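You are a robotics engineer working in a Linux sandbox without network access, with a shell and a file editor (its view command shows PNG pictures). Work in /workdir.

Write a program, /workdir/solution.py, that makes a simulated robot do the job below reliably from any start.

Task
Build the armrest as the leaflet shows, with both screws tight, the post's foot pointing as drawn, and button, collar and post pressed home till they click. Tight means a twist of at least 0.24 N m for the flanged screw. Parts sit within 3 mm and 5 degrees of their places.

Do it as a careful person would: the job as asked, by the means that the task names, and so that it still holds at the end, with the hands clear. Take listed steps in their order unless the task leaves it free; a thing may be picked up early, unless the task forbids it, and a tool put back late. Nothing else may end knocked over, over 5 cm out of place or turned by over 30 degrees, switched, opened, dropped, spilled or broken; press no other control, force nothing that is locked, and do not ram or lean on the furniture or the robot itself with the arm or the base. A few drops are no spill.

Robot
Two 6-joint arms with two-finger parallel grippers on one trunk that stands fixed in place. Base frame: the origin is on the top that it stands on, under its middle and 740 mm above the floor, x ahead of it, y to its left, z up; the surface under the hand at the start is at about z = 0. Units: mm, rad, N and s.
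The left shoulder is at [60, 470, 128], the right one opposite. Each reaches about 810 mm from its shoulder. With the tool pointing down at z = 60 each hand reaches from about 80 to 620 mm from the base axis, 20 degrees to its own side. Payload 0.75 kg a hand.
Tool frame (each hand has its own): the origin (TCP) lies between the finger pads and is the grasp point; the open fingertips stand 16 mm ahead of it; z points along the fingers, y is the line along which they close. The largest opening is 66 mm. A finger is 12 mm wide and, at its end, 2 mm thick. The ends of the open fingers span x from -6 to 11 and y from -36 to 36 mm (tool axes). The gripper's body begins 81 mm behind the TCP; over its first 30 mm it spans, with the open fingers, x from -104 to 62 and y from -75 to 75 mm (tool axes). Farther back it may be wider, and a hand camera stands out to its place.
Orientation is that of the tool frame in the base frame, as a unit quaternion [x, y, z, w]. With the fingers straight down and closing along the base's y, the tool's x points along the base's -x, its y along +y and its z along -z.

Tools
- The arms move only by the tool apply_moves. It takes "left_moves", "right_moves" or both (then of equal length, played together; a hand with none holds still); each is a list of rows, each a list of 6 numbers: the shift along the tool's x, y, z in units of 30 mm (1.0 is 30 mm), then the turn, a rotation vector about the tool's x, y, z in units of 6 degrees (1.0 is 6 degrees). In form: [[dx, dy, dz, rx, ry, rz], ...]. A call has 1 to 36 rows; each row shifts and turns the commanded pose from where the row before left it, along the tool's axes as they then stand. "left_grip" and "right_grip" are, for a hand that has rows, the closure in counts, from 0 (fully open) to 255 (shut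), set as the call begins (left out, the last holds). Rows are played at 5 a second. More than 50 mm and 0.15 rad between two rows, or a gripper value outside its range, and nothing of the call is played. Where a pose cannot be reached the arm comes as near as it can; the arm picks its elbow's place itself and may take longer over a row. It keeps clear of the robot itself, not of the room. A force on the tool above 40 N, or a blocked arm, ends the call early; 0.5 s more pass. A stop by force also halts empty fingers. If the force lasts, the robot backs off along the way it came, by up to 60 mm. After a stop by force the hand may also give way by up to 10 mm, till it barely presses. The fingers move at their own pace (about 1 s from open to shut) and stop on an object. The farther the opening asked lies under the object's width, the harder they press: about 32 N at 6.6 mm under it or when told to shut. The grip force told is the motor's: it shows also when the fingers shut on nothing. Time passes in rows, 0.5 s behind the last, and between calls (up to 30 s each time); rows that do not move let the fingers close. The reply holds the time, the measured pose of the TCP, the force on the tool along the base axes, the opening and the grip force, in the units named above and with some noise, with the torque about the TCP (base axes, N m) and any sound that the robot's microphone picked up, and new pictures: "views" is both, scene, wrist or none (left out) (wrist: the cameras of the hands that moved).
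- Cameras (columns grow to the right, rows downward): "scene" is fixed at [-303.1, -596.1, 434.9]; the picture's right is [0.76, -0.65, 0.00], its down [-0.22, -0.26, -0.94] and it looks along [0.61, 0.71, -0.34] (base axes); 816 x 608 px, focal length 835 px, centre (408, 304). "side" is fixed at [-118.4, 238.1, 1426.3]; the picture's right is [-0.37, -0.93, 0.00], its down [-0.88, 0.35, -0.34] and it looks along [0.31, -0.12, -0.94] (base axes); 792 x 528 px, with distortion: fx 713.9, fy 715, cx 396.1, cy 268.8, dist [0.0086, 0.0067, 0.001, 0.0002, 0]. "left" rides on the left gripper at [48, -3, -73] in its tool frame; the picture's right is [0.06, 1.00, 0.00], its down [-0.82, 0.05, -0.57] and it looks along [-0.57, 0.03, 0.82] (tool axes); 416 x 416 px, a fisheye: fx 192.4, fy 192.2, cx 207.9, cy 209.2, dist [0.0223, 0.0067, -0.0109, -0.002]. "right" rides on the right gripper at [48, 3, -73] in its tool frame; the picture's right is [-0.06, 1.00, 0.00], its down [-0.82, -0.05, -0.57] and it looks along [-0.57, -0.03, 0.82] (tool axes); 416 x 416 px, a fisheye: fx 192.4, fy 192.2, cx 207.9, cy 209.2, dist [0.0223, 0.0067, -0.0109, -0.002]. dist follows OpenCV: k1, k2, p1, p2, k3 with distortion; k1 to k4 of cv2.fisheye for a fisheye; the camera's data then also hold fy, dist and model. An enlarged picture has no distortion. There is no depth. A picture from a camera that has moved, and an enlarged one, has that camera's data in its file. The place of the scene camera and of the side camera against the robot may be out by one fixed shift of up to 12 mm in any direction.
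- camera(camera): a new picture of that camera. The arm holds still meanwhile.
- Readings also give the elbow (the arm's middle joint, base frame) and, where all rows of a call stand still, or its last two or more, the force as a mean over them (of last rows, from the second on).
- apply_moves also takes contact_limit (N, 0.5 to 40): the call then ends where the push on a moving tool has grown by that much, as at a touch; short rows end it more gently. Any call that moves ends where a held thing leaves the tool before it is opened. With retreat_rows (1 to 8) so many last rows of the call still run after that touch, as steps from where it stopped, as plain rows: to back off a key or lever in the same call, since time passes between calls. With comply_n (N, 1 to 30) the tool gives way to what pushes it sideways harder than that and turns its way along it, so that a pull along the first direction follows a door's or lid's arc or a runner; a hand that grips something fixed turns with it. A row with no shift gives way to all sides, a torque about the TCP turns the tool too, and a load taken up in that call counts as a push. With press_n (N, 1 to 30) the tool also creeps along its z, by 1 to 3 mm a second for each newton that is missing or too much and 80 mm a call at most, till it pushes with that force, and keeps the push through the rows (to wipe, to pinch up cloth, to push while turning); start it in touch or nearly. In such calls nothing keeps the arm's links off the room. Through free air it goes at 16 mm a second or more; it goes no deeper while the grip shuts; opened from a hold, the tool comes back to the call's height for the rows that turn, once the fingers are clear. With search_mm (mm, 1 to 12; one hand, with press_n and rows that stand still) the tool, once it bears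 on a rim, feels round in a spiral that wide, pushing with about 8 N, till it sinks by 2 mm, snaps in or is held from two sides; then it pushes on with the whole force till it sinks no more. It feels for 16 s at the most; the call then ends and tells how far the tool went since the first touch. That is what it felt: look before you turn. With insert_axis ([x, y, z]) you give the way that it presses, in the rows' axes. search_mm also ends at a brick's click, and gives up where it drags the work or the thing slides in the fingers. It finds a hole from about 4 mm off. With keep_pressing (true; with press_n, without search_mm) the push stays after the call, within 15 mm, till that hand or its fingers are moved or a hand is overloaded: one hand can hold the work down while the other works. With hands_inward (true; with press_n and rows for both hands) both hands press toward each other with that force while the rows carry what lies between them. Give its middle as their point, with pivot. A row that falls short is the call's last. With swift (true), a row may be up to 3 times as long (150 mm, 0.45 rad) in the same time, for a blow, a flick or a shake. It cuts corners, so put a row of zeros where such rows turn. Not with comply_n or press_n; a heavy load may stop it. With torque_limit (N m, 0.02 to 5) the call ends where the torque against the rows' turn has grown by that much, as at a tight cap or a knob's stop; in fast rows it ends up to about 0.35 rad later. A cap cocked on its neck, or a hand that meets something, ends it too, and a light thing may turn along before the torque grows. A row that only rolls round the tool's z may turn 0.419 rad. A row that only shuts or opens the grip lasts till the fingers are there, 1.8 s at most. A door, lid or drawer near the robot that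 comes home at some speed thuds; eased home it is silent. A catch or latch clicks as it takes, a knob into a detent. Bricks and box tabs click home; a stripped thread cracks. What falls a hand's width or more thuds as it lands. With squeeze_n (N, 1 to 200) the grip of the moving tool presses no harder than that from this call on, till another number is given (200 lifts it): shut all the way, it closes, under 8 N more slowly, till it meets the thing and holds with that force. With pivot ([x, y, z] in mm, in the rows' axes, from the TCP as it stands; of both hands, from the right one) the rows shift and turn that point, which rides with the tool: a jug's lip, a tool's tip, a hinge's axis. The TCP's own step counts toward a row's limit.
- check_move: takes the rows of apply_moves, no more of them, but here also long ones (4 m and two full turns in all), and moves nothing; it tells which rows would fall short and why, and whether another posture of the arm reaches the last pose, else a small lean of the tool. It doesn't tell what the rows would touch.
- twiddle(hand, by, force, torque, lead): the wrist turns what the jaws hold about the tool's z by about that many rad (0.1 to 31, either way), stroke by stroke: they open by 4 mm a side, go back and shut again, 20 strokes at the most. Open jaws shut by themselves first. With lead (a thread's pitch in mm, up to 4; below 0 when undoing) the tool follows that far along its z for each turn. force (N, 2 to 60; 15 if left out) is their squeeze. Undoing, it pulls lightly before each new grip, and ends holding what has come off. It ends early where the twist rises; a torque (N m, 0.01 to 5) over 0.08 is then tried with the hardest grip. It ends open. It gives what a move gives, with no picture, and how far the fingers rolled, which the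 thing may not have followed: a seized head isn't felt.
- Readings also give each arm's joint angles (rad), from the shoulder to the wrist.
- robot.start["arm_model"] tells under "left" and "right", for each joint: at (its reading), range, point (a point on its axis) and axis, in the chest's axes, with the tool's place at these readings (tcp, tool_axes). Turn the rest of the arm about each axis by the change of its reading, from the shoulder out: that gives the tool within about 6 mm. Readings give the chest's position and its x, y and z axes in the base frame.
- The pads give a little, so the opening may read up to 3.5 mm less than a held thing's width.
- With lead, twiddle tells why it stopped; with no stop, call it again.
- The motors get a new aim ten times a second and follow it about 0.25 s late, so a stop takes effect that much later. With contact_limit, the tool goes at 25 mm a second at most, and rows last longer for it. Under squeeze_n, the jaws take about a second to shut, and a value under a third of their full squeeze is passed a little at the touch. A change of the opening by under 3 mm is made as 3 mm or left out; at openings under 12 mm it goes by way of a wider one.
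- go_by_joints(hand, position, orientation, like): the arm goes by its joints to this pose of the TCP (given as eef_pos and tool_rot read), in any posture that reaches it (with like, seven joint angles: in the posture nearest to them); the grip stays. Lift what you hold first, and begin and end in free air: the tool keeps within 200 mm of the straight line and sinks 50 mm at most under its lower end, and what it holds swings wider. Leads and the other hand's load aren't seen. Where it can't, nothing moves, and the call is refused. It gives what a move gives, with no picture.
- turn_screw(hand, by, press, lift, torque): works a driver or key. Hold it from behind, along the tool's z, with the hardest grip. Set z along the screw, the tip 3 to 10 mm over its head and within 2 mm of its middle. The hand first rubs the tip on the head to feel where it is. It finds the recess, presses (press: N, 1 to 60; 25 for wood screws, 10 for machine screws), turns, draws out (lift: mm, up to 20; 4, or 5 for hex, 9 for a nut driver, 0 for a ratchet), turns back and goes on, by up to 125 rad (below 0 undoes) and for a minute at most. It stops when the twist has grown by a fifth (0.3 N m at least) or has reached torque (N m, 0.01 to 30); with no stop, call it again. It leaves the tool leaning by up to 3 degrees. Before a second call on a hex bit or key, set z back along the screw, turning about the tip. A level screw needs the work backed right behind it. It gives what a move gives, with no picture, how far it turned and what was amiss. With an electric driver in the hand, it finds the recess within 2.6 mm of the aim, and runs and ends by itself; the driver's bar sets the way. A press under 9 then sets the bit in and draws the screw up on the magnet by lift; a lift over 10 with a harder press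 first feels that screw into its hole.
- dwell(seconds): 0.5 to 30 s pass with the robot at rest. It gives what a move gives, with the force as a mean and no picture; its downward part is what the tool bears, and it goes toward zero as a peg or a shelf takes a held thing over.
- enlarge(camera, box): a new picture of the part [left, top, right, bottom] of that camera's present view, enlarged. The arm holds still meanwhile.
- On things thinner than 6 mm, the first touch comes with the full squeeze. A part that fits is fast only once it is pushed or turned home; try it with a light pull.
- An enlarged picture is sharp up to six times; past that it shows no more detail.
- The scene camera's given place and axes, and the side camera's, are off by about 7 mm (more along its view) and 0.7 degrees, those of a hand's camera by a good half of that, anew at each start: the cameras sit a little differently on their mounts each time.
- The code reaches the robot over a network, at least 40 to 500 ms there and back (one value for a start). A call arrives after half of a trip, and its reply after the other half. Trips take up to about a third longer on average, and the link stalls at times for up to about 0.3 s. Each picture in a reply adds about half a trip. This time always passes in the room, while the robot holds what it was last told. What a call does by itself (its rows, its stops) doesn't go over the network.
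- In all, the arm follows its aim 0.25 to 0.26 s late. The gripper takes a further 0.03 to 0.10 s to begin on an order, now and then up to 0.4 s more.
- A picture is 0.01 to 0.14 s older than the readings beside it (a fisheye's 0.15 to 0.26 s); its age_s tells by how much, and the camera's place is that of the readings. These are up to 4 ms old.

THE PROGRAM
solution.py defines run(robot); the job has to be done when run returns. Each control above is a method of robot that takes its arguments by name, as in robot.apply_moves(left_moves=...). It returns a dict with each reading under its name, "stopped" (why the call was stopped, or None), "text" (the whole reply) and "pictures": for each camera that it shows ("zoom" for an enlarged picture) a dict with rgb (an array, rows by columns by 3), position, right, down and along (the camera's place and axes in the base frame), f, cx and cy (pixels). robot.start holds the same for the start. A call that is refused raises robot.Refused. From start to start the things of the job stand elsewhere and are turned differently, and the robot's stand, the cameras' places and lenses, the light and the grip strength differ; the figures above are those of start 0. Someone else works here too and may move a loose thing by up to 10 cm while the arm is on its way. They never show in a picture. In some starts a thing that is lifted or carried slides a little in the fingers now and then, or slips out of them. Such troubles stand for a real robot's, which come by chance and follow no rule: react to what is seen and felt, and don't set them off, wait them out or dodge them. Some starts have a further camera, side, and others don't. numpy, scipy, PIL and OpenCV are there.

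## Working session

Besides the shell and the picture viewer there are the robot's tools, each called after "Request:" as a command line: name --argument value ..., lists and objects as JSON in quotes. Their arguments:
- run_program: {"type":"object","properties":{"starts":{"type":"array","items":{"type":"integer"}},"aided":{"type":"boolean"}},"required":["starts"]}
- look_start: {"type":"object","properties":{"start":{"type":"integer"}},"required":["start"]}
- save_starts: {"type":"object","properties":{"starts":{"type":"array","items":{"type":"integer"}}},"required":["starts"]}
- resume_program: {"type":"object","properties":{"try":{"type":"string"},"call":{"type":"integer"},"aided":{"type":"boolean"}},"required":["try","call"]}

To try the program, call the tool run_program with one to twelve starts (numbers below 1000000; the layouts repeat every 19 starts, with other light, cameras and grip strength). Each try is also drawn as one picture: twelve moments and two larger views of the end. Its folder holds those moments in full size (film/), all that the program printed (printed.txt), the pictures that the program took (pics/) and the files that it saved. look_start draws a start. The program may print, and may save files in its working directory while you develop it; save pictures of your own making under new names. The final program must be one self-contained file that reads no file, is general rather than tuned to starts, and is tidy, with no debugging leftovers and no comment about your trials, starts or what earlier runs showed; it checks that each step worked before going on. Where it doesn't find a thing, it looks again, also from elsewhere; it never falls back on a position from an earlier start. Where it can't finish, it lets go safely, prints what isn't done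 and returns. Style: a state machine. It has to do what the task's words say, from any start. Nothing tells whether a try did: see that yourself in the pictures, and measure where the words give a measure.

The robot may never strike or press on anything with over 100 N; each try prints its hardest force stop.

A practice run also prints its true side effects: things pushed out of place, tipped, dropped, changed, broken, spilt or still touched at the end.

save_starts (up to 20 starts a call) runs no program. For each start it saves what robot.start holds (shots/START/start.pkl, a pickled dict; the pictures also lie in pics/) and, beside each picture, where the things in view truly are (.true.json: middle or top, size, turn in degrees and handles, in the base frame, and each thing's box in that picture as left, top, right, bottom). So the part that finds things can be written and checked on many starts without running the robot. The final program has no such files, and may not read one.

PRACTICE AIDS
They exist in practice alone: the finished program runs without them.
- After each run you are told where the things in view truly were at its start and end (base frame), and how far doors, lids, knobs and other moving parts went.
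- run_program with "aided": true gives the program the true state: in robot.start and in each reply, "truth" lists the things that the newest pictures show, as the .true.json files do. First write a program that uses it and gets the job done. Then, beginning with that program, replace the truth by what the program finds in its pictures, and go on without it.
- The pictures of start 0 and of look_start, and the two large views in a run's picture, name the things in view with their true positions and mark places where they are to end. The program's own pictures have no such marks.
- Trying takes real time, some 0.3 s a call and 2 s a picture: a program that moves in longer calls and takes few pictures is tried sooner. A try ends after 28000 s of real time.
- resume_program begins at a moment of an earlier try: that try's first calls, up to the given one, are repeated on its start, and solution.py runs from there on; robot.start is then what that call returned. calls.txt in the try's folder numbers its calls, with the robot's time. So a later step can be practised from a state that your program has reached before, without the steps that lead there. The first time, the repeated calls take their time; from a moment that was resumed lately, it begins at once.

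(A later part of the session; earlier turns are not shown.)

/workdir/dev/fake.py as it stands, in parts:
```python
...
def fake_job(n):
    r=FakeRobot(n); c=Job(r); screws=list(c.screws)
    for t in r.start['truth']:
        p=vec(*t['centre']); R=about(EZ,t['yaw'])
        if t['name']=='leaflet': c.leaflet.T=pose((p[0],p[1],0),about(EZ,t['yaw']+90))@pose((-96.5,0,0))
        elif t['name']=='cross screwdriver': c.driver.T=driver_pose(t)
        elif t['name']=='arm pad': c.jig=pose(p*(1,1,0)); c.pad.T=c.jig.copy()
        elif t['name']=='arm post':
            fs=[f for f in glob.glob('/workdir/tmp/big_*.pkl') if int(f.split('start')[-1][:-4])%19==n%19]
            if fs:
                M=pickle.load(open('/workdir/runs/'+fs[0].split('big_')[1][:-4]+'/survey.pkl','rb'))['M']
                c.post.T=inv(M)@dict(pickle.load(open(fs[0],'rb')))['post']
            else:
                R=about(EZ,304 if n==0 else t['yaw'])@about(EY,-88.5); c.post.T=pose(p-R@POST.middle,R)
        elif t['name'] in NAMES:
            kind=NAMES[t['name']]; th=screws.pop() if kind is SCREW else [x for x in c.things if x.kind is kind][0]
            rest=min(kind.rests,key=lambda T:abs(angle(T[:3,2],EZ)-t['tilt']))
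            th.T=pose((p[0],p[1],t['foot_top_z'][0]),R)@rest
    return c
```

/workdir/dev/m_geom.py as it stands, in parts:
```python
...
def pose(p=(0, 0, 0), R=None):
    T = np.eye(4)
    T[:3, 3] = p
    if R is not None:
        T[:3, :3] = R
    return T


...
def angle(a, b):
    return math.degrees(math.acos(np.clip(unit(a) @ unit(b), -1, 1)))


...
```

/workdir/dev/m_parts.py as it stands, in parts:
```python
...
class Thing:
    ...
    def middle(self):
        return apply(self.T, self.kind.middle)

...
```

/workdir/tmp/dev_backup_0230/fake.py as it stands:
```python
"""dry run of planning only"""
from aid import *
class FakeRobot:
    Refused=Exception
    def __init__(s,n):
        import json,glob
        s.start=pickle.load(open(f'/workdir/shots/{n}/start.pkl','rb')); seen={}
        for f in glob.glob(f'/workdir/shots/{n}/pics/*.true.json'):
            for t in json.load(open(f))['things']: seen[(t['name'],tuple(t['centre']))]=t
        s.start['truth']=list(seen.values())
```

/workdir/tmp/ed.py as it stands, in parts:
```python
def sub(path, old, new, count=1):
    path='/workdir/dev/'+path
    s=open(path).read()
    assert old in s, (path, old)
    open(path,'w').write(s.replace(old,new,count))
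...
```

```bash
cd /workdir && cat dev/m_hand.py
```

```text
from m_kin import *
from m_shapes import *


# ---------------------------------------------------------------------------
# One arm: where its tool truly is, and moving it there against the joints' friction
# ---------------------------------------------------------------------------
class Trouble(Exception):
    """A step did not work."""


class Stopped(Trouble):
    """The robot ended a move early."""


class Calibration:
    """Maps joint readings to the tool's true pose, learnt from sightings of the jig.

    Unknowns: joint offsets, sag of three joints, shift and turn of the base, twist of the tool."""
    PRIOR = np.r_[np.radians([1, 1.5, 1.5, 3, 3, 4]), np.radians([0.4, 0.4, 0.8]), 15, 15, 3, math.radians(1),
                  1.5, 1, 1, np.radians([0.5, 0.5, 1])]
    UNEXPLAINED = np.diag(np.r_[0.5, 0.5, 0.5, np.radians([0.15, 0.15, 0.15])] ** 2)

    def __init__(self, chain):
        self.chain = chain
        self.x = np.zeros(len(self.PRIOR))
        self.cov = np.diag(self.PRIOR ** 2)
        self.sightings = []
        self.rest = (np.zeros(6), np.zeros(6))      # joints and unexplained twist of the last sighting

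    def loads(self, q):
        """Rough weight moments on shoulder, elbow and wrist pitch, each up to about 1."""
        fore = math.sin(q[1] + q[2])
        hand = math.cos(q[1] + q[2]) * math.cos(q[3]) * math.sin(q[4]) + fore * math.cos(q[4])
        pitch = math.cos(q[1] + q[2]) * math.sin(q[4]) + fore * math.cos(q[3]) * math.cos(q[4])
        loads = np.zeros((6, 3))
        loads[1, 0] = 0.55 * math.sin(q[1] + self.chain.crank) + 0.35 * fore + 0.1 * hand
        loads[2, 1] = 0.8 * fore + 0.2 * hand
        loads[4, 2] = pitch
        return loads

    def bend(self, q):
        return self.x[:6] + self.loads(q) @ self.x[6:9]

    def ends(self):
        return pose(self.x[9:12], rot_z(self.x[12])), pose(self.x[13:16], rot(self.x[16:19]))

    def modelled(self, q):
        base, tool = self.ends()
        return base @ self.chain.forward(q + self.bend(q)) @ tool

    def leftover(self, q):
        return self.rest[1] * math.exp(-np.linalg.norm(q - self.rest[0]) / 0.6)

    def forward(self, q):
        return nudged(self.modelled(q), self.leftover(q))

    def inverse(self, T, near, margin=0.02):
        base, tool = self.ends()
        q = near
        for _ in range(3):
            bent = self.chain.inverse(inv(base) @ nudged(T, -self.leftover(q)) @ inv(tool), near + self.bend(near), -0.12)
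            if bent is None:
                return None
            q = bent - self.bend(q)
        return q if self.chain.allows(q, margin) else None

    def slopes(self, q):
        T, J = self.modelled(q), self.chain.jacobian(q + self.bend(q))
        tool = np.kron(np.eye(2), T[:3, :3])
        return np.c_[J, J @ self.loads(q), np.eye(6)[:, :3], np.r_[cross(EZ, T[:3, 3]), EZ], tool]

    def doubt(self, q):
        """Covariance of the tool's pose."""
        A = self.slopes(q)
        return A @ self.cov @ A.T + 2 * self.UNEXPLAINED

    def learn(self, q, T, cov):
        """Takes in that the tool was seen at T with these readings."""
        self.sightings = [s for s in self.sightings if np.abs(s[0] - q).max() > 0.04][-50:] + [(q.copy(), T, cov)]
        for _ in range(3):
            H = np.diag(self.PRIOR ** -2.0)
            g = -H @ self.x
            for joints, seen, noise in self.sightings:
                A, r = self.slopes(joints), gap(seen, self.modelled(joints))
                W = np.linalg.inv(noise + self.UNEXPLAINED)
                W = W / max(1, math.sqrt(r @ W @ r) / 4) if len(self.sightings) > 3 else W
                H, g = H + A.T @ W @ A, g + A.T @ W @ r
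            self.x = self.x + np.linalg.solve(H, g)
        self.cov = np.linalg.inv(H)
        self.rest = (q.copy(), self.UNEXPLAINED @ np.linalg.solve(self.UNEXPLAINED + cov, gap(T, self.modelled(q))))


class Hand:
    FRICTION = vec(1.5, 2, 2, 3, 5, 3.5) * 1e-3       # how far an aim leads a sliding joint
    DRAG = vec(0, 26, 5, 0, 0, 0) * 1e-3              # how much farther under its full weight
    SAG = vec(0, 34, 4, 0, 0, 0) * 1e-3               # how far that weight pulls it off its aim
    JERK = vec(1.3, 2.5, 3, 3.5, 3.5, 3) * 1e-3       # how unevenly a joint breaks loose
    STIFFNESS = vec(100, 340, 380, 65, 90, 15) * 1e3  # N mm per rad
    OPEN = 66.0

    def __init__(self, cell, side):
        self.cell, self.side = cell, side
        start = cell.robot.start
        self.chain = Chain(start["arm_model"][side], vec(*start["chest position"]).round())
        self.calibration = Calibration(self.chain)
        self.read(start)
        self.aim = self.q.copy()            # the commanded joint angles
        self.adrift = True                  # whether the robot's own aim may differ from them
        self.bias = np.zeros(6)             # what has been learnt beyond SAG
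        self.roughness = np.ones(6)         # and as a factor on the friction
        self.mount = inv(self.chain.forward(self.q)) @ View(start["pictures"][side]).told
        self.told_mount = self.mount.copy()
        self.views = []                     # pictures taken since the last move
        self.held = None                    # the thing in the fingers
        self.hold = None                    # its pose in the tool's frame
        self.felt = False                   # whether a touch has told its height in the fingers
        self.source = None                  # the stance in which it was taken

    # -- readings ----------------------------------------------------------
    def read(self, reply):
        self.readings = list(reply[self.side + "_joint angles"])
        q = np.array(self.readings)[Chain.JOINTS] * self.chain.signs
        told = pose(reply[self.side + "_eef_pos"], Rotation.from_quat(reply[self.side + "_tool_rot"]).as_matrix())
        J, weights = self.chain.jacobian(q), vec(0.15, 0.15, 0.15, 1e-3, 1e-3, 1e-3) ** -2
        H = (J.T * weights) @ J + np.eye(6) / 6e-4 ** 2
        self.q = q + np.linalg.solve(H, (J.T * weights) @ gap(told, self.chain.forward(q)))
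        self.opening = reply[self.side + "_gripper_width"]
        self.squeeze = reply[self.side + "_gripper_force"]
        self.force = vec(*reply.get(self.side + "_mean force", reply[self.side + "_force"]))
        self.torque = vec(*reply[self.side + "_wrist_torque"])

    @property
    def T(self):
        return self.calibration.forward(self.q)

    @property
    def touching(self):
        return self.force[2] > 7

    def joints_for(self, T, near=None, margin=0.02):
        return self.calibration.inverse(T, self.q if near is None else near, margin)

    def balls(self, opening):
        """Balls that fill the gripper and its load, in the tool's frame."""
        balls = hand_balls(int(round(opening)))
        if self.held:
            points = apply(self.hold, self.held.kind.points)
            balls = np.r_[balls, np.c_[points, np.ones(len(points))]]
        return balls

    # -- moving ------------------------------------------------------------
    def closure(self, opening):
        return int(np.clip(round(255 * (1 - opening / self.OPEN)), 0, 255))

    def band(self, q):
        """Middle and half width of the range of aims, less the readings, in which the joints stay put."""
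        weight = self.calibration.loads(q).sum(1)
        return self.bias - self.SAG * weight, self.roughness * (self.FRICTION + self.DRAG * np.abs(weight))

    def aim_for(self, q, way):
        """The aim that brings the joints to rest at q, coming from below (way 1) or from above (way -1)."""
        lead, friction = self.band(q)
        return q + lead + way * friction

    def way(self):
        """Where in their bands the joints stand: -1 and 1 are the edges."""
        lead, friction = self.band(self.q)
        return (self.aim - self.q - lead) / friction

    def send(self, aims, opening=None, free=True, **options):
        """Commands these joint angles, a row each. `free` says that the tool touches nothing."""
        if opening is not None:
            options[self.side + "_grip"] = self.closure(opening)
        before, aims = self.q, self.bridged(aims)
        self.views = []
        for first in range(0, len(aims), 36):
            poses = [self.chain.forward(aim) for aim in [self.aim] + aims[first:first + 36]]
            steps = [inv(a) @ b for a, b in zip(poses, poses[1:])]
            rows = [np.r_[step[:3, 3] / 30, np.degrees(rotvec(step[:3, :3])) / 6].round(7).tolist() for step in steps]
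            reply = self.cell.call("apply_moves", **{self.side + "_moves": rows}, **options)
            self.aim = aims[first + len(rows) - 1].copy()
            short = any("out of reach" in key for key in reply)
            if reply["stopped"] or short:
                self.aim, self.adrift = self.q.copy(), True
                if short:
                    self.take_aim()
                raise Stopped(f"the {self.side} hand was stopped: {reply['stopped'] or 'out of reach'}")
        if free and not self.touching:
            last = aims[-1] - aims[-4] if len(aims) > 3 else self.q - before
            sliding = (np.abs(self.q - before) > 3e-3) & (np.abs(last) > 1e-3)
            way = self.way()
            expected = np.where(sliding, np.sign(last), np.clip(way, -1, 1))
            self.bias += (0.65 if len(aims) > 5 else 0.45) * (way - expected) * self.band(self.q)[1]
            self.roughness = np.clip(self.roughness + 0.1 * np.clip((way - expected) * expected, -1, 1), 0.6, 1.7)

    def take_aim(self):
        """Rows are relative, so after a stop the robot is told once where to stand."""
        if self.adrift:
            aim, T = self.q.copy(), self.chain.forward(self.q)
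            self.cell.call("go_by_joints", hand=self.side, position=T[:3, 3].tolist(), like=self.readings,
                           orientation=Rotation.from_matrix(T[:3, :3]).as_quat().tolist())
            self.aim, self.adrift, self.views = aim, False, []

    def glide(self, path, pace=40.0, **options):
        """Runs through joint angles at `pace` mm a row at the most, easing in and out."""
        points = [self.q] + list(path)
        steps = [np.zeros(6)] + [b - a for a, b in zip(points, points[1:])]
        poses = [self.chain.forward(q) for q in points]
        lengths = [0.0]
        for a, b, step in zip(poses, poses[1:], steps[1:]):
            far, turn = apart(a, b)
            lengths.append(lengths[-1] + max(far / pace, turn / min(7.5, 0.4 * pace), np.abs(step).max() / 0.2, 1e-6))
        count = max(1, math.ceil(lengths[-1] + min(2.0, lengths[-1])))
        speeds = np.minimum(1, 0.36 * np.minimum(np.arange(count) + 1.5, count - np.arange(count)))
        marks = np.cumsum(speeds) / speeds.sum() * lengths[-1]
        aims, way, last = [], np.clip(self.way(), -1, 1), self.q
        for q in np.array([np.interp(marks, lengths, column) for column in np.array(points).T]).T:
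            way = np.clip(way + 5 * (q - last) / self.band(q)[1], -1, 1)
            aims.append(self.aim_for(q, way))
            last = q
        self.send(aims, **options)

    def bridged(self, aims):
        """The aims with rows put in where a step would be too long, or would cut a corner at the straight wrist."""
        out, last = [], self.aim
        for aim in aims:
            step = aim - last
            far, turn = apart(self.chain.forward(last), self.chain.forward(aim))
            count = max(far / 47, turn / (8.2 if np.abs(step[:5]).max() > 1e-9 else 23.6), 1e-6)
            if last[4] * aim[4] < 0.02:
                count = max(count, math.sqrt(abs(step[4]) * np.abs(step[:4]).max() / 0.003))
            out += list(np.linspace(last, aim, math.ceil(count) + 1)[1:])
            last = aim
        return out

    def line(self, T, start=None):
        """Joint angles along the straight way to a pose, or None."""
        q = self.q if start is None else start
        origin = self.calibration.forward(q)
        d = gap(T, origin)
        count = math.ceil(max(np.linalg.norm(d[:3]) / 15, np.linalg.norm(d[3:]) / 0.1, 1e-6))
        path = []
        for k in range(count):
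            following = self.joints_for(nudged(origin, d * (k + 1) / count), q)
            if following is None or np.abs(following - q).max() > 0.6:
                return None
            q = following
            path.append(q)
        return path

    def move(self, T, pace=12.0, **options):
        path = self.line(T)
        if path is None:
            raise Trouble(f"the {self.side} hand cannot move there in a line")
        self.glide(path, pace, **options)

    def back_off(self, distance):
        """Draws the tool back along its fingers, or lifts it where the arm cannot do that."""
        paths = (self.line(self.T @ pose(-share * distance * EZ)) for share in (1, 0.6))
        self.glide(next((path for path in paths if path), [self.sunk(-distance, TIP)]), 10)

    def pause(self, rows=1, **options):
        self.send([self.aim] * rows, free=False, **options)

    def step_joints(self, change, rows=1, **options):
        """A small change of some joints, with their friction taken up first."""
        goal = self.aim_for(self.q + change, np.sign(change))
        goal = np.where(change > 0, np.maximum(goal, self.aim + change / 2), np.minimum(goal, self.aim + change / 2))
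        goal = np.where(change == 0, self.aim, goal)
        self.send([goal - change * k / rows for k in reversed(range(rows))], **options)

    def sunk(self, depth, point, q=None):
        """The joints after the shoulder alone has lowered a point of the tool by this much."""
        q = (self.q if q is None else q).copy()
        height = apply(self.calibration.forward(q), point)[2] - depth
        for _ in range(2):
            where = apply(self.calibration.forward(q), point)
            q[1] += (where[2] - height) / ((where - self.chain.shoulder) @ rot_z(q[0])[:, 0])
        return q

    def over(self, T, point, height):
        """The pose from which the shoulder alone lowers the tool onto T."""
        q = self.joints_for(T)
        if q is None:
            raise Trouble(f"the {self.side} hand cannot reach that far")
        return self.calibration.forward(self.sunk(-height, point, q))

    def settle(self, T, point, across, degrees, height=0.0, within=1.5, tries=8):
        """Edges about till a point of the tool, `height` over its goal, would sink onto the goal."""
        allowed = np.r_[across, across, within, np.radians(np.ones(3) * degrees)]
        for attempt in range(tries + 1):
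            above = apply(self.T, point)[2] - apply(T, point)[2]
            landing = self.calibration.forward(self.sunk(above, point))
            error = gap(T @ pose(point), landing @ pose(point))
            error[2] = max(height - above, 2.5) if self.touching else height - above
            error /= allowed
            worst = max(math.hypot(*error[:2]), *np.abs(error[2:]))
            if worst < 1 or attempt == tries:
                return worst
            J = self.slopes(self.q, point)
            J[[0, 1, 3, 4, 5]] -= np.outer(J[[0, 1, 3, 4, 5], 1], J[2] / J[2, 1])
            J /= allowed[:, None]
            best = (np.inf, None)
            for chosen in (np.flatnonzero([n >> j & 1 for j in range(6)]) for n in range(1, 64)):
                A = J[:, chosen]
                change = np.linalg.solve(A.T @ A + np.eye(len(chosen)) * 100, A.T @ error)
                cost = ((error - A @ change) ** 2).sum() + 0.35 * ((A * self.JERK[chosen]) ** 2).sum()
                if cost < best[0]:
                    best = (cost, chosen, change)
            change = np.zeros(6)
            change[best[1]] = best[2]
            self.step_joints(change, rows=2 if np.abs(change).max() > 0.012 else 1)

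    def lower(self, height, point, force=6.0, tries=6):
        """Sinks a point of the tool to a height, or till the push is `force`; tells how much is left."""
        for _ in range(tries):
            left = apply(self.T, point)[2] - height
            if left < 0.5 or self.force[2] > force:
                break
            change = self.sunk(max(left, 1.5), point) - self.q
            self.step_joints(change, rows=math.ceil(left / 4), free=False)
        return apply(self.T, point)[2] - height

    def rise(self, height, point):
        """Lifts a point of the tool at least to a height."""
        for _ in range(4):
            left = height - apply(self.T, point)[2]
            if left > 0:
                self.step_joints(self.sunk(-left - 2, point) - self.q, rows=math.ceil(left / 8), free=False)

    def slopes(self, q, point):
        """The Jacobian of a point of the tool."""
        J = self.chain.jacobian(q + self.calibration.bend(q))
        J[:3] += cross(J[3:].T, self.calibration.forward(q)[:3, :3] @ point).T
        return J

    def bearing(self, q, way, point, force):
        """The aim for a point of the tool to push down with this force at these joint angles."""
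        way = np.where(np.arange(6) == 1, 1, way)
        return self.aim_for(q, way) - force * self.slopes(q, point)[2] / self.STIFFNESS

    def push(self, point, force):
        """One step toward the reading of a point of the tool that pushes straight down with this force."""
        felt = self.slopes(self.q, np.zeros(3)).T @ np.r_[self.force, 1e3 * self.torque]
        goal = self.aim + 0.55 * (felt - force * self.slopes(self.q, point)[2]) / self.STIFFNESS
        self.send([goal], free=False)

    def rub(self, point, radius):
        """Circles a point of the tool that bears on something, so that it can slip into a mouth."""
        used = vec(1, 0, 0.6, 1, 1, 0)
        inverse = used[:, None] * np.linalg.pinv(self.slopes(self.q, point)[:3] * used, rcond=0.05)
        changes = [inverse @ (radius * math.cos(a), radius * math.sin(a), 0) for a in np.arange(10) * math.pi / 4]
        friction = self.band(self.q)[1]
        aims = [self.aim + change + np.clip(3 * change, -friction, friction) for change in changes]
        self.send(aims + [self.aim], free=False)

    def relax(self):
        self.send([self.aim_for(self.q, 0)], free=False)

    # -- seeing ------------------------------------------------------------
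    def picture(self, point=None, radius=None):
        """A picture of the hand's camera: all that it sees, or a ball round a point."""
        if point is None:
            view = View(self.cell.call("camera", camera=self.side)["pictures"][self.side])
        else:
            wide = self.cell.lens[self.side]
            wide.T = self.T @ self.mount
            far = np.linalg.norm(point - wide.T[:3, 3])
            half = np.clip(wide.f * math.atan2(radius, far), wide.width / 12, wide.width / 3.4)
            middle = np.clip(wide.project(point) + 0.5, half, wide.width - half)
            box = np.r_[middle - half, middle + half].tolist()
            view = View(self.cell.call("enlarge", camera=self.side, box=box)["pictures"]["zoom"])
        self.mask_fingers(view)
        self.views.append(view)
        self.refresh()
        return view

    def refresh(self):
        for view in self.views:
            view.T = self.T @ self.mount

    def mask_fingers(self, view, grow=0.8):
        view.T = self.mount.copy()
        view.unmasked = view.valid.copy()
        mask = np.zeros_like(view.valid)
        corners = np.r_[FINGER_OUTLINE, FINGER_OUTLINE[:1]]
        outline = np.concatenate([np.linspace(a, b, 8) for a, b in zip(corners, corners[1:])])
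        for s in (1, -1):
            pixels = view.project(TIP + (outline + (0, self.opening / 2, 0)) * (1, s, 1))
            cv2.fillPoly(mask, [np.clip(pixels, -2e4, 2e4).round().astype(np.int32)], 1)
        size = 2 * math.ceil(grow * view.f / 90) + 3
        rays = view.rays(np.stack(np.meshgrid(np.arange(view.width), np.arange(view.height)), -1))
        view.valid[(cv2.dilate(mask, np.ones((size, size), np.uint8)) > 0) | (rays[..., 2] < -0.15 * rays[..., 0])] = 0

    def calibrate_mount(self):
        """Finds where the camera sits from how it sees the open fingertips."""
        view = self.picture(apply(self.T, (3, 0, 10)), 52)
        masked, view.valid, view.T = view.valid, view.unmasked, self.told_mount
        fingers, best = finger_shape(self.opening), Fit(np.eye(4))
        for depth in np.arange(-15, 16, 2.5):
            start = search_shape(view, fingers, pose(depth * self.told_mount[:3, 2]), 45, blur=2.5)[1]
            fit = fit_shape([view], fingers, pose(start[:3, 3]), spread(6, 0.3), reach=(10, 6, 3, 2), centre=np.eye(4), swell=0.01)
            best = max(best, fit, key=lambda f: f.share - 0.2 * f.rms)
        view.valid, view._edge_maps = masked, {}
        if best.share > 0.92:
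            self.mount = inv(best.T) @ self.told_mount
        self.views.remove(view)
        return best
```

```bash
cd /workdir && sed -n 1,214p dev/m_shapes.py; cat tmp/ed.py tmp/lg.sh build.py
```

```text
from m_vision import *


# ---------------------------------------------------------------------------
# What things look like. A part's frame has z = 0 at its underside as the leaflet draws it.
# The jig's frame lies on the bench under the pad's middle, its y along the pad.
# ---------------------------------------------------------------------------
STUD, STUD_TOP, PAD_TOP = 85.0, 50.0, 38.0
RACK, RACK_TOP, RACK_PITCH = (-125.0, -30.0), 18.0, 45.0
HOLDER, HOLDER_TOP = (70.0, -210.0), 50.0
BOARDS = ((0, 0, 65, 145), (*RACK, 20, 75), (*HOLDER, 30, 40))
LEVELS = (0.0, 11.8, RACK_TOP, 22.0, PAD_TOP, 42.0, STUD_TOP)
BOSS, BOSS_TOP, FLANGE_TOP, TOWER_TOP = 53.0, 24.0, 8.0, 100.0


def add_board(shape, x, y, a, b):
    """A wooden board, screwed down at its corners."""
    shape.solid(x, y, 0, 11.8, a, b)
    shape.rectangle(x, y, 11.6, a - 0.1, b - 0.1, trim=2)
    shape.rectangle(x, y, 0.2, a, b, up=-1, trim=2, weight=0.3)
    for s in (1, -1):
        for t in (1, -1):
            shape.ring(x + s * (a - 8), y + t * (b - 8), 12.1, 3.35, weight=0.6)


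def studs_shape():
    """The pad's two threaded studs. The pad lies a little loose in its cradle."""
    shape = Shape(0.8)
    for y in (STUD, -STUD):
        shape.drum(0, y, PAD_TOP, STUD_TOP - 1.5, 6.35, weight=0.5)
        shape.ring(0, y, STUD_TOP - 1.5, 6.35, lean=1)
        shape.ring(0, y, STUD_TOP, 4.3, out=-1, weight=0.5)
        shape.ring(0, y, STUD_TOP - 0.9, 3.0, out=-1, weight=2)
    return shape


def jig_shape():
    shape = Shape(3.0)
    for board in BOARDS:
        add_board(shape, *board)
    for s in (1, -1):
        for t in (1, -1):
            shape.block(s * 50.3, t * 70, 12, 27.8, 6.6, 14.7, trim=2, weight=0.7)
        shape.block(0, s * 128.1, 12, 27.8, 24.8, 6.9, trim=2, weight=0.7)
    shape.solid(0, 0, 12, PAD_TOP, 42.5, 120)
    shape.block(*RACK, 12, RACK_TOP, 12, 62, trim=2, weight=0.7)
    for k, radius in ((1, 3.15), (0, 3.15), (-1, 6.05)):
        shape.ring(RACK[0], RACK[1] + k * RACK_PITCH, RACK_TOP, radius, out=-1)
    shape.block(*HOLDER, 12, HOLDER_TOP, 19.9, 29.9, trim=3, inset=0.8, weight=0.7)
    shape.solid(-10, 205, 0, 21.5, 90, 16)
    return shape


def jig_spots_shape():
    """What is not wood on the jig: the pad, its studs and the screws in the boards."""
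    shape = Shape()
    shape.solid(0, 0, 12, PAD_TOP, 42.5, 120)
    for side in (1, -1):
        shape.drum(0, side * STUD, PAD_TOP, STUD_TOP, 6, weight=0)
    for x, y, a, b in BOARDS:
        for s, t in ((1, 1), (1, -1), (-1, 1), (-1, -1)):
            shape.drum(x + s * (a - 8), y + t * (b - 8), 11, 13, 3.3, weight=0)
    shape.solid(*HOLDER, 12, HOLDER_TOP, 11, 21)
    return shape


def strap_shape(step, thickness, a, b):
    """A flat bar with a hole for each stud."""
    shape = Shape(step)
    shape.block(0, 0, 0, thickness, a, b, trim=1)
    shape.boxes = []
    shape.solid(0, 0, 0, thickness, STUD - 8, b)
    for s in (1, -1):
        shape.ring(s * STUD, 0, thickness, 7.05, out=-1, weight=2)
        shape.ring(s * STUD, 0, 0, 7.05, up=-1, out=-1)
        shape.solid(s * (STUD + 8 + a) / 2, 0, 0, thickness, (a - STUD - 8) / 2, b)
        shape.solid(0, s * (8 + b) / 2, 0, thickness, a, (b - 8) / 2)
    return shape


def sleeve_shape():
    shape = strap_shape(1.5, FLANGE_TOP, 100, 21)
    shape.block(0, 0, FLANGE_TOP, TOWER_TOP, 25.6, 15.6, trim=2, inset=0.65, foot=False)
    shape.boxes.pop()
    shape.tube(FLANGE_TOP, TOWER_TOP, 25.6, 15.6, 1.5)
    shape.drum(BOSS, 0, FLANGE_TOP, BOSS_TOP, 9.3)
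    shape.ring(BOSS, 0, BOSS_TOP - 0.3, 9.2)
    shape.ring(BOSS, 0, BOSS_TOP - 1, 6.35, out=-1)
    return shape


def screw_shape():
    shape = Shape(0.8)
    shape.drum(0, 0, 0, 12, 2.85, weight=0.5)
    shape.ring(0, 0, 0.3, 2.7, up=-1, weight=0.5)
    shape.drum(0, 0, 12, 13, 10, weight=0)
    shape.ring(0, 0, 12.5, 10, lean=0.2)
    shape.ring(0, 0, 12.3, 10, up=-1, weight=0.3)
    shape.drum(0, 0, 13, 16, 5.4, weight=0.3)
    shape.ring(0, 0, 13, 5.4, up=-1, weight=0.3)
    shape.ring(0, 0, 16, 5.4, lean=1, weight=0.3)
    return shape


def spring_shape():
    shape = Shape(0.8)
    shape.drum(0, 0, 0, 26, 5.4)
    shape.ring(0, 0, 25.5, 5.4)
    shape.ring(0, 0, 0.5, 5.4, up=-1)
    return shape


def button_shape():
    shape = Shape(1.0)
    shape.drum(0, 0, 0, 20.5, 13.5)
    shape.ring(0, 0, 0, 13.5, up=-1)
    shape.ring(0, 0, 20.5, 13.5, lean=1)
    shape.ring(0, 0, 22, 12, weight=0.5)
    shape.ring(0, 0, 0, 10, up=-1, out=-1)
    return shape


def collar_shape():
    shape = Shape(1.2)
    shape.block(0, 0, 0, 17, 29.2, 19.2, trim=3, inset=0.85)
    shape.rectangle(0, 0, 0, 26, 16, up=-1, out=-1)
    shape.boxes.pop()
    shape.tube(0, 17, 29.2, 19.2, 2)
    return shape


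def post_shape():
    shape = Shape(2.0)
    shape.block(0, 0, 2, 150, 20, 10, trim=2, foot=True)
    shape.block(0, 36.5, 150, 155, 24, 48.5, trim=1)
    return shape


def driver_shape(handle=1.0, shaft=0.4, bit=2.0, shoulder=1.0):
    """The screwdriver stands on its tip. The arguments weigh the edges of its sections."""
    shape = Shape(1.2)
    shape.lathe([(0, 0.4), (3, 2.45), (14, 2.45)], weight=bit)
    shape.ring(0, 0, 14, 2.45, up=0, weight=shoulder)
    shape.lathe([(14, 2.45), (40, 2.45)], weight=shaft)
    shape.lathe([(40, 2.45), (99, 2.45)], weight=0.4 * handle)
    shape.lathe([(99, 5), (102, 11.1), (105, 12.9), (109, 13.5), (118, 12.3), (124, 12.6), (139, 15.3), (149, 16.2),
                 (169, 16.7), (191, 17), (196, 16.2), (200, 11.8), (203, 4)], weight=handle)
    for z, radius in ((109, 13.4), (123.6, 12.6), (184.2, 16.9)):
        shape.ring(0, 0, z, radius, up=0, weight=handle)
    return shape


def leaflet_shape():
    """The stand's sheet leans back toward +x from its front edge, which runs along y."""
    shape = Shape(6.0)
    shape.line((0, -210, 0.5), (0, 210, 0.5), -EX, EZ, weight=2)
    for s in (1, -1):
        shape.line((0, s * 210, 1), (140, s * 210, 265), -EX, s * EY)
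    for k in range(8):
        shape.solid((17.5 * k + 195) / 2, 0, 0, 33.2 * (k + 1), (195 - 17.5 * k) / 2, 210)
    return shape


def stand_shape():
    """The robot's own foot and the feet of its arms, in the base frame."""
    shape = Shape()
    shape.drum(0, 0, 0, 130, 60, weight=0)
    shape.drum(-30, 0, 0, 900, 60, weight=0)
    for side in (1, -1):
        shape.drum(60, side * 470, 0, 22, 112, weight=0)
    return shape


def wall_shape():
    """The walls of the corner that the bench stands in, in the jig's frame."""
    shape = Shape()
    shape.solid(0, 712, 0, 2000, 2000, 100)
    shape.solid(490, 0, 0, 2000, 100, 2000)
    return shape


TIP = vec(3.4, 0, 16)       # the middle of the fingertips' ends in the tool's frame


def finger_shape(opening):
    """The edges of both fingertips as their own camera sees them, in the tool's frame."""
    shape = Shape(1.5)
    for s in (1, -1):
        corners = TIP + (FINGER_OUTLINE + (0, opening / 2, 0)) * (1, s, 1)
        shape.line(corners[1], corners[1] + (7, s * 16.43, -36), -EZ, EX, trim=1.5)
        shape.line(corners[-1], corners[-2], -EZ, EX, trim=1.5)
        shape.line(corners[0], corners[-1], -EZ, EX, trim=1, weight=2)
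    return shape


FINGER_OUTLINE = np.array([(5.14, 0, 0), (5.14, 1.54, 0), (16, 26, -55), (22, 26, -57), (25, 30, -64), (24, 31, -72),
                           (16, 34, -78), (16, 34, -92), (-22, 7, -92), (-37, 7, -70), (-21.7, 4.7, -46), (-5.14, 0, 0)])


@functools.cache
def hand_balls(opening):
    """Balls (x, y, z, radius) that fill the fingers and the gripper, in the tool's frame."""
    balls = []
    for height in (0.5, 4, 8, 13, 19, 26, 35, 46, 58, 72, 86):
        back = min(height, 62)
        inner, outer = 0.1 * back, 1.54 + 0.45 * back
        near, far, radius = 5.14 + 0.2 * back + 8 * (height > 50), -5.14 - 0.4 * back, 0.5 + 0.08 * back
        for x in (near - radius, (near + far) / 2, far + radius):
            for y in (inner + radius, outer - radius):
                balls += [(TIP[0] + x, s * (opening / 2 + y), TIP[2] - height, radius) for s in (1, -1)]
    balls += [(x, y, -85, 12) for x in (-14, 0, 14) for y in (-63, -42, -21, 0, 21, 42, 63)]
    balls += [(x, y, -98, 17) for x in (-24, 24) for y in (-58, -29, 0, 29, 58)]
    balls += [(53, 0, -80, 15), (-55, 0, -130, 22), (-85, 0, -128, 30), (0, 0, -135, 32), (0, 0, -170, 32), (0, 0, -200, 34)]
    return np.array(balls)
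def sub(path, old, new, count=1):
    path='/workdir/dev/'+path
    s=open(path).read()
    assert old in s, (path, old)
    open(path,'w').write(s.replace(old,new,count))
def cut(path,a,b,new):
    p='/workdir/dev/'+path; s=open(p).read(); i=s.index(a); j=s.index(b,i) if b else len(s)
    open(p,'w').write(s[:i]+new+s[j:])
#!/bin/bash
# usage: lg.sh RUN [from-line]
d=$(ls -d /workdir/runs/$1* | head -1); tail -n +${2:-1} $d/log.txt | cut -c1-${3:-190}
"""Joins dev/m_*.py into one file: build.py OUT"""
import re, sys, ast
ORDER='geom vision kin shapes hand parts plan cell find move stock skill work screw job'.split()
head=open('/workdir/dev/header.txt').read()
out=[]
for name in ORDER:
    lines=open(f'/workdir/dev/m_{name}.py').read().split('\n')
    lines=[l for l in lines if not re.match(r'from m_\w+ import \*',l) and not l.strip().startswith('self.note(') and not l.strip().startswith('self.cell.note(')]
    out.append('\n'.join(lines).strip('\n'))
text=head+'\n\n\n'.join(out)+'\n'
ast.parse(text)
assert '.note(' not in text
open(sys.argv[1],'w').write(text)
print(len(text.split('\n')),'lines; longest',max(map(len,text.split('\n'))))
```

```bash
cd /workdir && cat > tmp/e1.py <<'E'
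from ed import *
sub('fake.py',"th.T=pose((p[0],p[1],t['foot_top_z'][0]),R)@rest","th.T=pose((p[0],p[1],min(LEVELS,key=lambda l:abs(l-t['foot_top_z'][0]))),R)@rest")
E
cd tmp && python e1.py && cd .. && cat > tmp/t65.py <<'E'
import sys; sys.path.insert(0,'/workdir/dev')
from fake import *
for n in range(19):
    c=fake_job(n)
    print('%2d'%n,'pad',c.jig[:2,3].round(),'lf',c.leaflet.T[:2,3].round(),' '.join('%s(%.0f,%.0f%s)'%(t.kind.name[:3],*t.middle[:2],'' if angle(t.T[:3,2],EZ)<10 or t.kind.levels else ' T') for t in c.things[4:] if t.T is not None))
E
python tmp/t65.py; cat dev/m_find.py | sed -n 1,186p
```

```text
 0 pad [345.  35.] lf [532.  75.] scr(434,-284) sle(313,434) pos(483,-111) scr(369,-191) scr(470,62) spr(269,114) but(323,-183) col(120,-142)
 1 pad [395.  35.] lf [580.  75.] scr(446,-292) sle(324,425) pos(519,20) scr(237,-148) scr(234,2 T) spr(245,-217) but(298,108) col(487,-4)
 2 pad [395. -15.] lf [582.  25.] scr(359,-314) sle(447,333) pos(497,-161) scr(246,-75) scr(517,106) spr(217,-179) but(283,-167) col(174,-11)
 3 pad [395.  35.] lf [553. 144.] scr(292,-279) sle(417,375) pos(236,43) scr(238,-49) scr(366,-143) spr(283,-184) but(161,-61) col(618,-181)
 4 pad [295. -15.] lf [482.  25.] scr(228,-345) sle(308,362) pos(383,-107) scr(182,285) scr(186,-55) spr(378,61) but(127,-68) col(200,-210)
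 5 pad [395. -15.] lf [570.  43.] scr(333,-333) sle(369,276) pos(530,-231) scr(274,-255) scr(179,-163) spr(256,92) but(286,44) col(530,-139)
 6 pad [395. -15.] lf [582.  25.] scr(374,-325) sle(466,344) pos(449,-252) scr(308,-79 T) scr(260,-254) spr(536,-183) but(253,-135) col(523,-29)
 7 pad [395. -15.] lf [582.  25.] scr(378,-355) sle(459,363) pos(504,-185) scr(294,109) scr(430,-167) spr(265,-142) but(228,-52) col(328,-210)
 8 pad [395. -15.] lf [551. 119.] scr(378,-344) sle(450,358) pos(270,-148) scr(279,260) scr(315,-45) spr(281,97) but(316,4) col(143,41)
 9 pad [345.  85.] lf [518. 120.] scr(324,-226) sle(336,374) pos(403,-143) scr(192,-148) scr(454,152) spr(481,67) but(466,1) col(141,-27)
10 pad [395. -15.] lf [581.  15.] scr(442,-296) sle(449,352) pos(199,-41) scr(296,-73) scr(289,65) spr(274,-137 T) but(526,70) col(510,-116)
11 pad [395. -15.] lf [588. -18.] scr(415,-344) sle(461,349) pos(574,-333) scr(466,-77) scr(269,108) spr(239,-140) but(377,-181) col(194,-204)
12 pad [395. -15.] lf [581.  87.] scr(315,-358) sle(278,370) pos(474,-206) scr(469,-17) scr(286,275) spr(475,32 T) but(541,-282) col(124,-84)
13 pad [395. -15.] lf [582.  25.] scr(283,-300) sle(280,327) pos(502,-212) scr(526,23) scr(198,-82) spr(196,-232) but(376,-209) col(494,-100)
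14 pad [345.  35.] lf [532.  75.] scr(429,-302) sle(260,414) pos(345,-182) scr(482,-91) scr(453,-28) spr(180,134) but(144,20) col(469,63)
15 pad [395.  35.] lf [543. -25.] scr(378,-281) sle(335,400) pos(186,-190) scr(412,-201) scr(171,-90) spr(316,97 T) but(352,-135) col(153,61)
16 pad [345.  35.] lf [532.  75.] scr(447,-235) sle(345,418) pos(433,22) scr(506,-44) scr(159,-22) spr(277,-190) but(498,-88) col(443,-101)
17 pad [345.  35.] lf [523.  96.] scr(455,-301) sle(360,360) pos(480,-63) scr(152,136) scr(268,136) spr(226,-84) but(513,-217) col(153,-214)
18 pad [395. -15.] lf [582.  25.] scr(444,-321) sle(267,312) pos(510,-82) scr(484,107) scr(316,-246) spr(426,-206) but(248,-135) col(121,-143)
from m_cell import *


# ---------------------------------------------------------------------------
# Finding things by their colours and outlines
# ---------------------------------------------------------------------------
def tints(view):
    """Per pixel, on a log scale: red against blue, green against both, and brightness."""
    red, green, blue = np.log(view.smooth + 8).transpose(2, 0, 1)
    return np.dstack([red - blue, green - (red + blue) / 2, (red + green + blue) / 3])


def level_grid(xs, ys, height):
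    return np.stack(np.meshgrid(xs, ys, [height], indexing="ij"), -1)[:, :, 0].astype(float)


def find_jig(view, shape):
    """The jig as one picture shows it, found by the blue pad in its cradle."""
    grid = level_grid(np.arange(100, 600, 4), np.arange(-350, 400, 4), PAD_TOP - 3)
    pixels = view.project(grid)
    tint, shown = sample(tints(view), pixels), view.shows(pixels)
    if shown.sum() < 500:
        return Fit(np.eye(4))
    bench = np.percentile(tint[shown], 60, axis=0)
    warm, bright = tint[..., 0] - bench[0], tint[..., 2] - bench[2]
    votes = np.float32(shown * (1.0 * (warm < -0.62) * (bright > -0.7) - 0.5 * (warm > -0.2)))
    offsets, best = level_grid(np.arange(-140, 141, 4), np.arange(-140, 141, 4), 0), (0.0, None)
    for yaw in range(-30, 31, 3):
        inside = np.all(np.abs(offsets @ about(EZ, yaw)) < (43, 118, 1), -1)
        score = cv2.filter2D(votes, -1, np.float32(inside / inside.sum()), borderType=cv2.BORDER_CONSTANT)
        if score.max() > best[0]:
            best = (score.max(), pose(grid.reshape(-1, 3)[score.argmax()] * (1, 1, 0), about(EZ, yaw)))
    if best[0] < 0.2:
        return Fit(np.eye(4))
    fits = []
    for turn in (-4, 0, 4):
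        start = best[1] @ pose(R=about(EZ, turn))
        start = search_shape(view, shape, start, 20, turns=range(-4, 5, 2))[1]
        fits.append(fit_shape([view], shape, start, spread(15, 2), reach=(6, 4, 3, 2)))
    return max(fits, key=lambda fit: fit.share - 0.3 * fit.rms)


def ramp(values, low, high):
    return np.clip((values - low) / (high - low), 0, 1).astype(np.float32)


class Sight:
    """A hand's picture at half size, sorted by colour against the bench round about."""

    def __init__(self, view):
        self.view, self.eye = view, view.T[:3, 3]
        self.rays = view.rays(np.stack(np.meshgrid(np.arange(0, view.width, 2), np.arange(0, view.height, 2)), -1))
        self.valid = view.valid[::2, ::2] > 0
        self.floor = self.eye + self.rays * (self.eye[2] / np.maximum(-self.rays[..., 2:], 1e-3))
        self.depth = np.full(self.valid.shape, np.inf)      # how far off the nearest known thing is
        self.claimed = np.zeros_like(self.valid)            # where a known part's colour is to be expected
        self.maps = {}

    def sort(self, low, high):
        """Works out the colours, given the corners of the bench."""
        self.within = np.all((self.floor[..., :2] > low) & (self.floor[..., :2] < high), -1)
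        tint, bench = tints(self.view)[::2, ::2], self.valid & self.within & np.isinf(self.depth)
        bench = bench if bench.sum() > 200 else np.ones_like(bench)
        usual = np.percentile(tint[bench], 60, axis=0)
        plain = np.float32(bench & np.all(np.abs(tint - usual) < (0.17, 0.06, 0.45), -1))[..., None]
        blurred = cv2.GaussianBlur(np.dstack([tint * plain, plain]), (0, 0), 14)
        warm, green, bright = (tint - (blurred[..., :3] + 0.02 * usual) / (blurred[..., 3:] + 0.02)).transpose(2, 0, 1)
        grey = ramp(-warm, 0.08, 0.19) * ramp(warm + 0.1 * bright, -0.72, -0.58) * ramp(-green, -0.2, -0.12)
        dark = np.maximum(ramp(-bright, 0.7, 0.95) * ramp(-warm, -0.3, -0.15), grey * ramp(-bright, 0.15, 0.4))
        self.maps = {"grey": grey, "dark": np.maximum(dark, 0.4 * grey), "black": np.maximum(dark, 0.7 * grey),
                     "pale": grey * ramp(bright, -0.65, -0.35), "white": grey * ramp(bright, 0.0, 0.2),
                     "orange": ramp(warm, 0.32, 0.48) * ramp(-green, -0.19, -0.13),
                     "yellow": ramp(warm, 0.05, 0.2) * ramp(green, 0.11, 0.19)}
        self.maps["bench"] = 1 - np.max([grey, dark, ramp(np.abs(warm), 0.35, 0.5), ramp(np.abs(green), 0.11, 0.19)], 0)

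    def distances(self, shape, T, grow=0.0):
        """How far off the shape is at each pixel."""
        eye, rays = apply(inv(T), self.eye), self.rays @ T[:3, :3]
        middle, radius = shape.ball()
        near = rays @ (middle - eye) > math.sqrt(max((middle - eye) @ (middle - eye) - (radius + grow) ** 2, 0))
        near |= np.linalg.norm(middle - eye) < radius + grow
        found = np.full(near.shape, np.inf)
        found[near] = shape.entry(eye, rays[near], grow)
        return found

    def explain(self, shape, T, claim=None):
        """Takes in a known thing; its colour counts for nothing else, or only that of `claim`."""
        self.depth = np.minimum(self.depth, self.distances(shape, T, -1.0))
        self.claimed |= np.isfinite(self.distances(claim or shape, T, 3.0))

    def patches(self):
        """The middles and areas of the patches on the bench that nothing known explains."""
        far = np.linalg.norm(self.floor - self.eye, axis=2)
        strange = (1 - self.maps["bench"]) * (self.valid & self.within & ~self.claimed & (far < 560))
        labels, count = ndimage.label(strange > 0.3, np.ones((3, 3)))
        found = []
        for k in range(1, count + 1):
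            chosen = labels == k
            area = (strange[chosen] * (2 * far[chosen] / self.view.f) ** 2).sum()
            middle = np.average(self.floor[chosen], 0, strange[chosen])
            found.append((middle + (self.eye - middle) * 10 / self.eye[2], area))
        return [(middle, area) for middle, area in found if area > 30]

    def read(self, colour, points):
        """How much of a colour there is at each point, and how much that reading counts."""
        pixels = self.view.project(points)
        col, row = np.clip(np.rint(pixels / 2), 0, len(self.valid) - 1).astype(int).T
        far = np.linalg.norm(points - self.eye, axis=1)
        weight = self.view.shows(pixels, 0) * (far < self.depth[row, col] + 6) * np.minimum(1, (350 / far) ** 2)
        return self.maps[colour][row, col], weight * np.where(self.claimed[row, col], 0.15, 1)

    def overlap(self, kind, T):
        """Pixels of the part's colour that it covers, pixels that it covers, and pixels of its colour beside it."""
        colour = np.max([self.maps[name] for name in kind.marks], 0) * (self.valid & ~self.claimed)
        distances = self.distances(kind.shape, T)
        covered = np.isfinite(distances) & (distances < self.depth + 6) & self.valid & ~self.claimed
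        beside = np.isfinite(self.distances(kind.shape, T, 9)) & ~covered
        return vec(colour[covered].sum(), covered.sum(), colour[beside].sum())


def agreement(sights, kind, T):
    """How well a thing's outline and the patch of its colour agree, from 0 to 1."""
    hit, covered, beside = sum(sight.overlap(kind, T) for sight in sights)
    return hit / (covered + beside + 5)


def likeness(sights, marks, axes, origins):
    """How well a thing's marks have their colours, for one set of axes at many places."""
    total, count = 0.0, 0
    for colour, points in marks.items():
        spots = (origins[:, None] + points @ axes.T).reshape(-1, 3)
        value, weight = np.array([sight.read(colour, spots) for sight in sights]).transpose(1, 0, 2)
        total += (((value * weight).sum(0) + 0.04) / (weight.sum(0) + 0.1)).reshape(len(origins), -1).sum(1)
        count += len(points)
    return total / count


def propose(sights, kind, rest, places, yaws):
    """The likeliest poses of a thing that rests in this way on one of these places."""
    colour, points = next(iter(kind.marks.items()))
    anchor, few = points[0], {name: marks[1::3] for name, marks in kind.marks.items()}
    places = places + apply(rest, anchor)[2] * EZ
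    places = places[np.argsort(-likeness(sights, {colour: np.zeros((1, 3))}, np.eye(3), places))[:1500]]
    found = []
    for yaw in [0] if kind.round and abs(rest[2, 2]) > 0.99 else yaws:
        R = about(EZ, yaw) @ rest[:3, :3]
        origins = places - R @ anchor
        origins = origins[np.argsort(-likeness(sights, few, R, origins))[:150]]
        scores = likeness(sights, kind.marks, R, origins)
        top = origins[scores.argmax()]
        alike = (scores > scores.max() - 0.02) & (np.linalg.norm((origins - top) * (1, 1, 50), axis=1) < 0.3 * kind.radius + 3)
        found.append((scores.max(), pose(origins[alike].mean(0), R)))
    kept = []
    for score, T in sorted(found, key=lambda option: -option[0]):
        if score > 0.35 and all(apart(T @ twin, other)[1] > 18 for other in kept for twin in kind.twins[:1 if kind.round else 4]):
            kept.append(T)
    return kept[:6]


def scored(sights, kind, fit):
    """The fit with its score, up to 2: the share of its edges that were found, and how its colour agrees."""
    fit.score = fit.share * min(1, fit.count / 40) + agreement(sights, kind, fit.T)
    return fit


def recognise(sights, kind, places, screens, yaws=range(0, 360, 10)):
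    """For each way that a thing can rest, the pose that suits the pictures best, with its score."""
    views, fits = [sight.view for sight in sights], []
    prior = spread((8, 8, 2 * kind.lean - 1.5), (kind.lean, kind.lean, 10))
    for rest in kind.rests:
        options = [(agreement(sights, kind, T), T) for T in propose(sights, kind, rest, places, yaws)]
        options = [T for value, T in sorted(options, key=lambda option: -option[0])[:3] if value > 0.2]
        tried = [fit_shape(views, kind.shape, T, prior, screens, (9, 6, 4, 2.5)) for T in options]
        fits.append(max((scored(sights, kind, fit) for fit in tried), key=lambda fit: fit.score, default=Fit(rest)))
    return fits


def footings(shape, T, middle, half, step):
    """Places round a point where a small part could rest: on the bench, or on top of a fixed shape."""
    span = np.arange(-half, half + 1, step)
    grid = level_grid(middle[0] + span, middle[1] + span, 0)
    eye = middle + 1e5 * EZ
    rays = (grid.reshape(-1, 3) - eye) @ T[:3, :3]
    tops = np.maximum(eye[2] * (1 - shape.entry(apply(inv(T), eye), rays, 0)), 0).round().reshape(grid.shape[:2])
    size = int(20 / step) | 1
    return np.concatenate([grid[ndimage.maximum_filter(tops == top, size)] + top * EZ for top in np.unique(tops)])
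```

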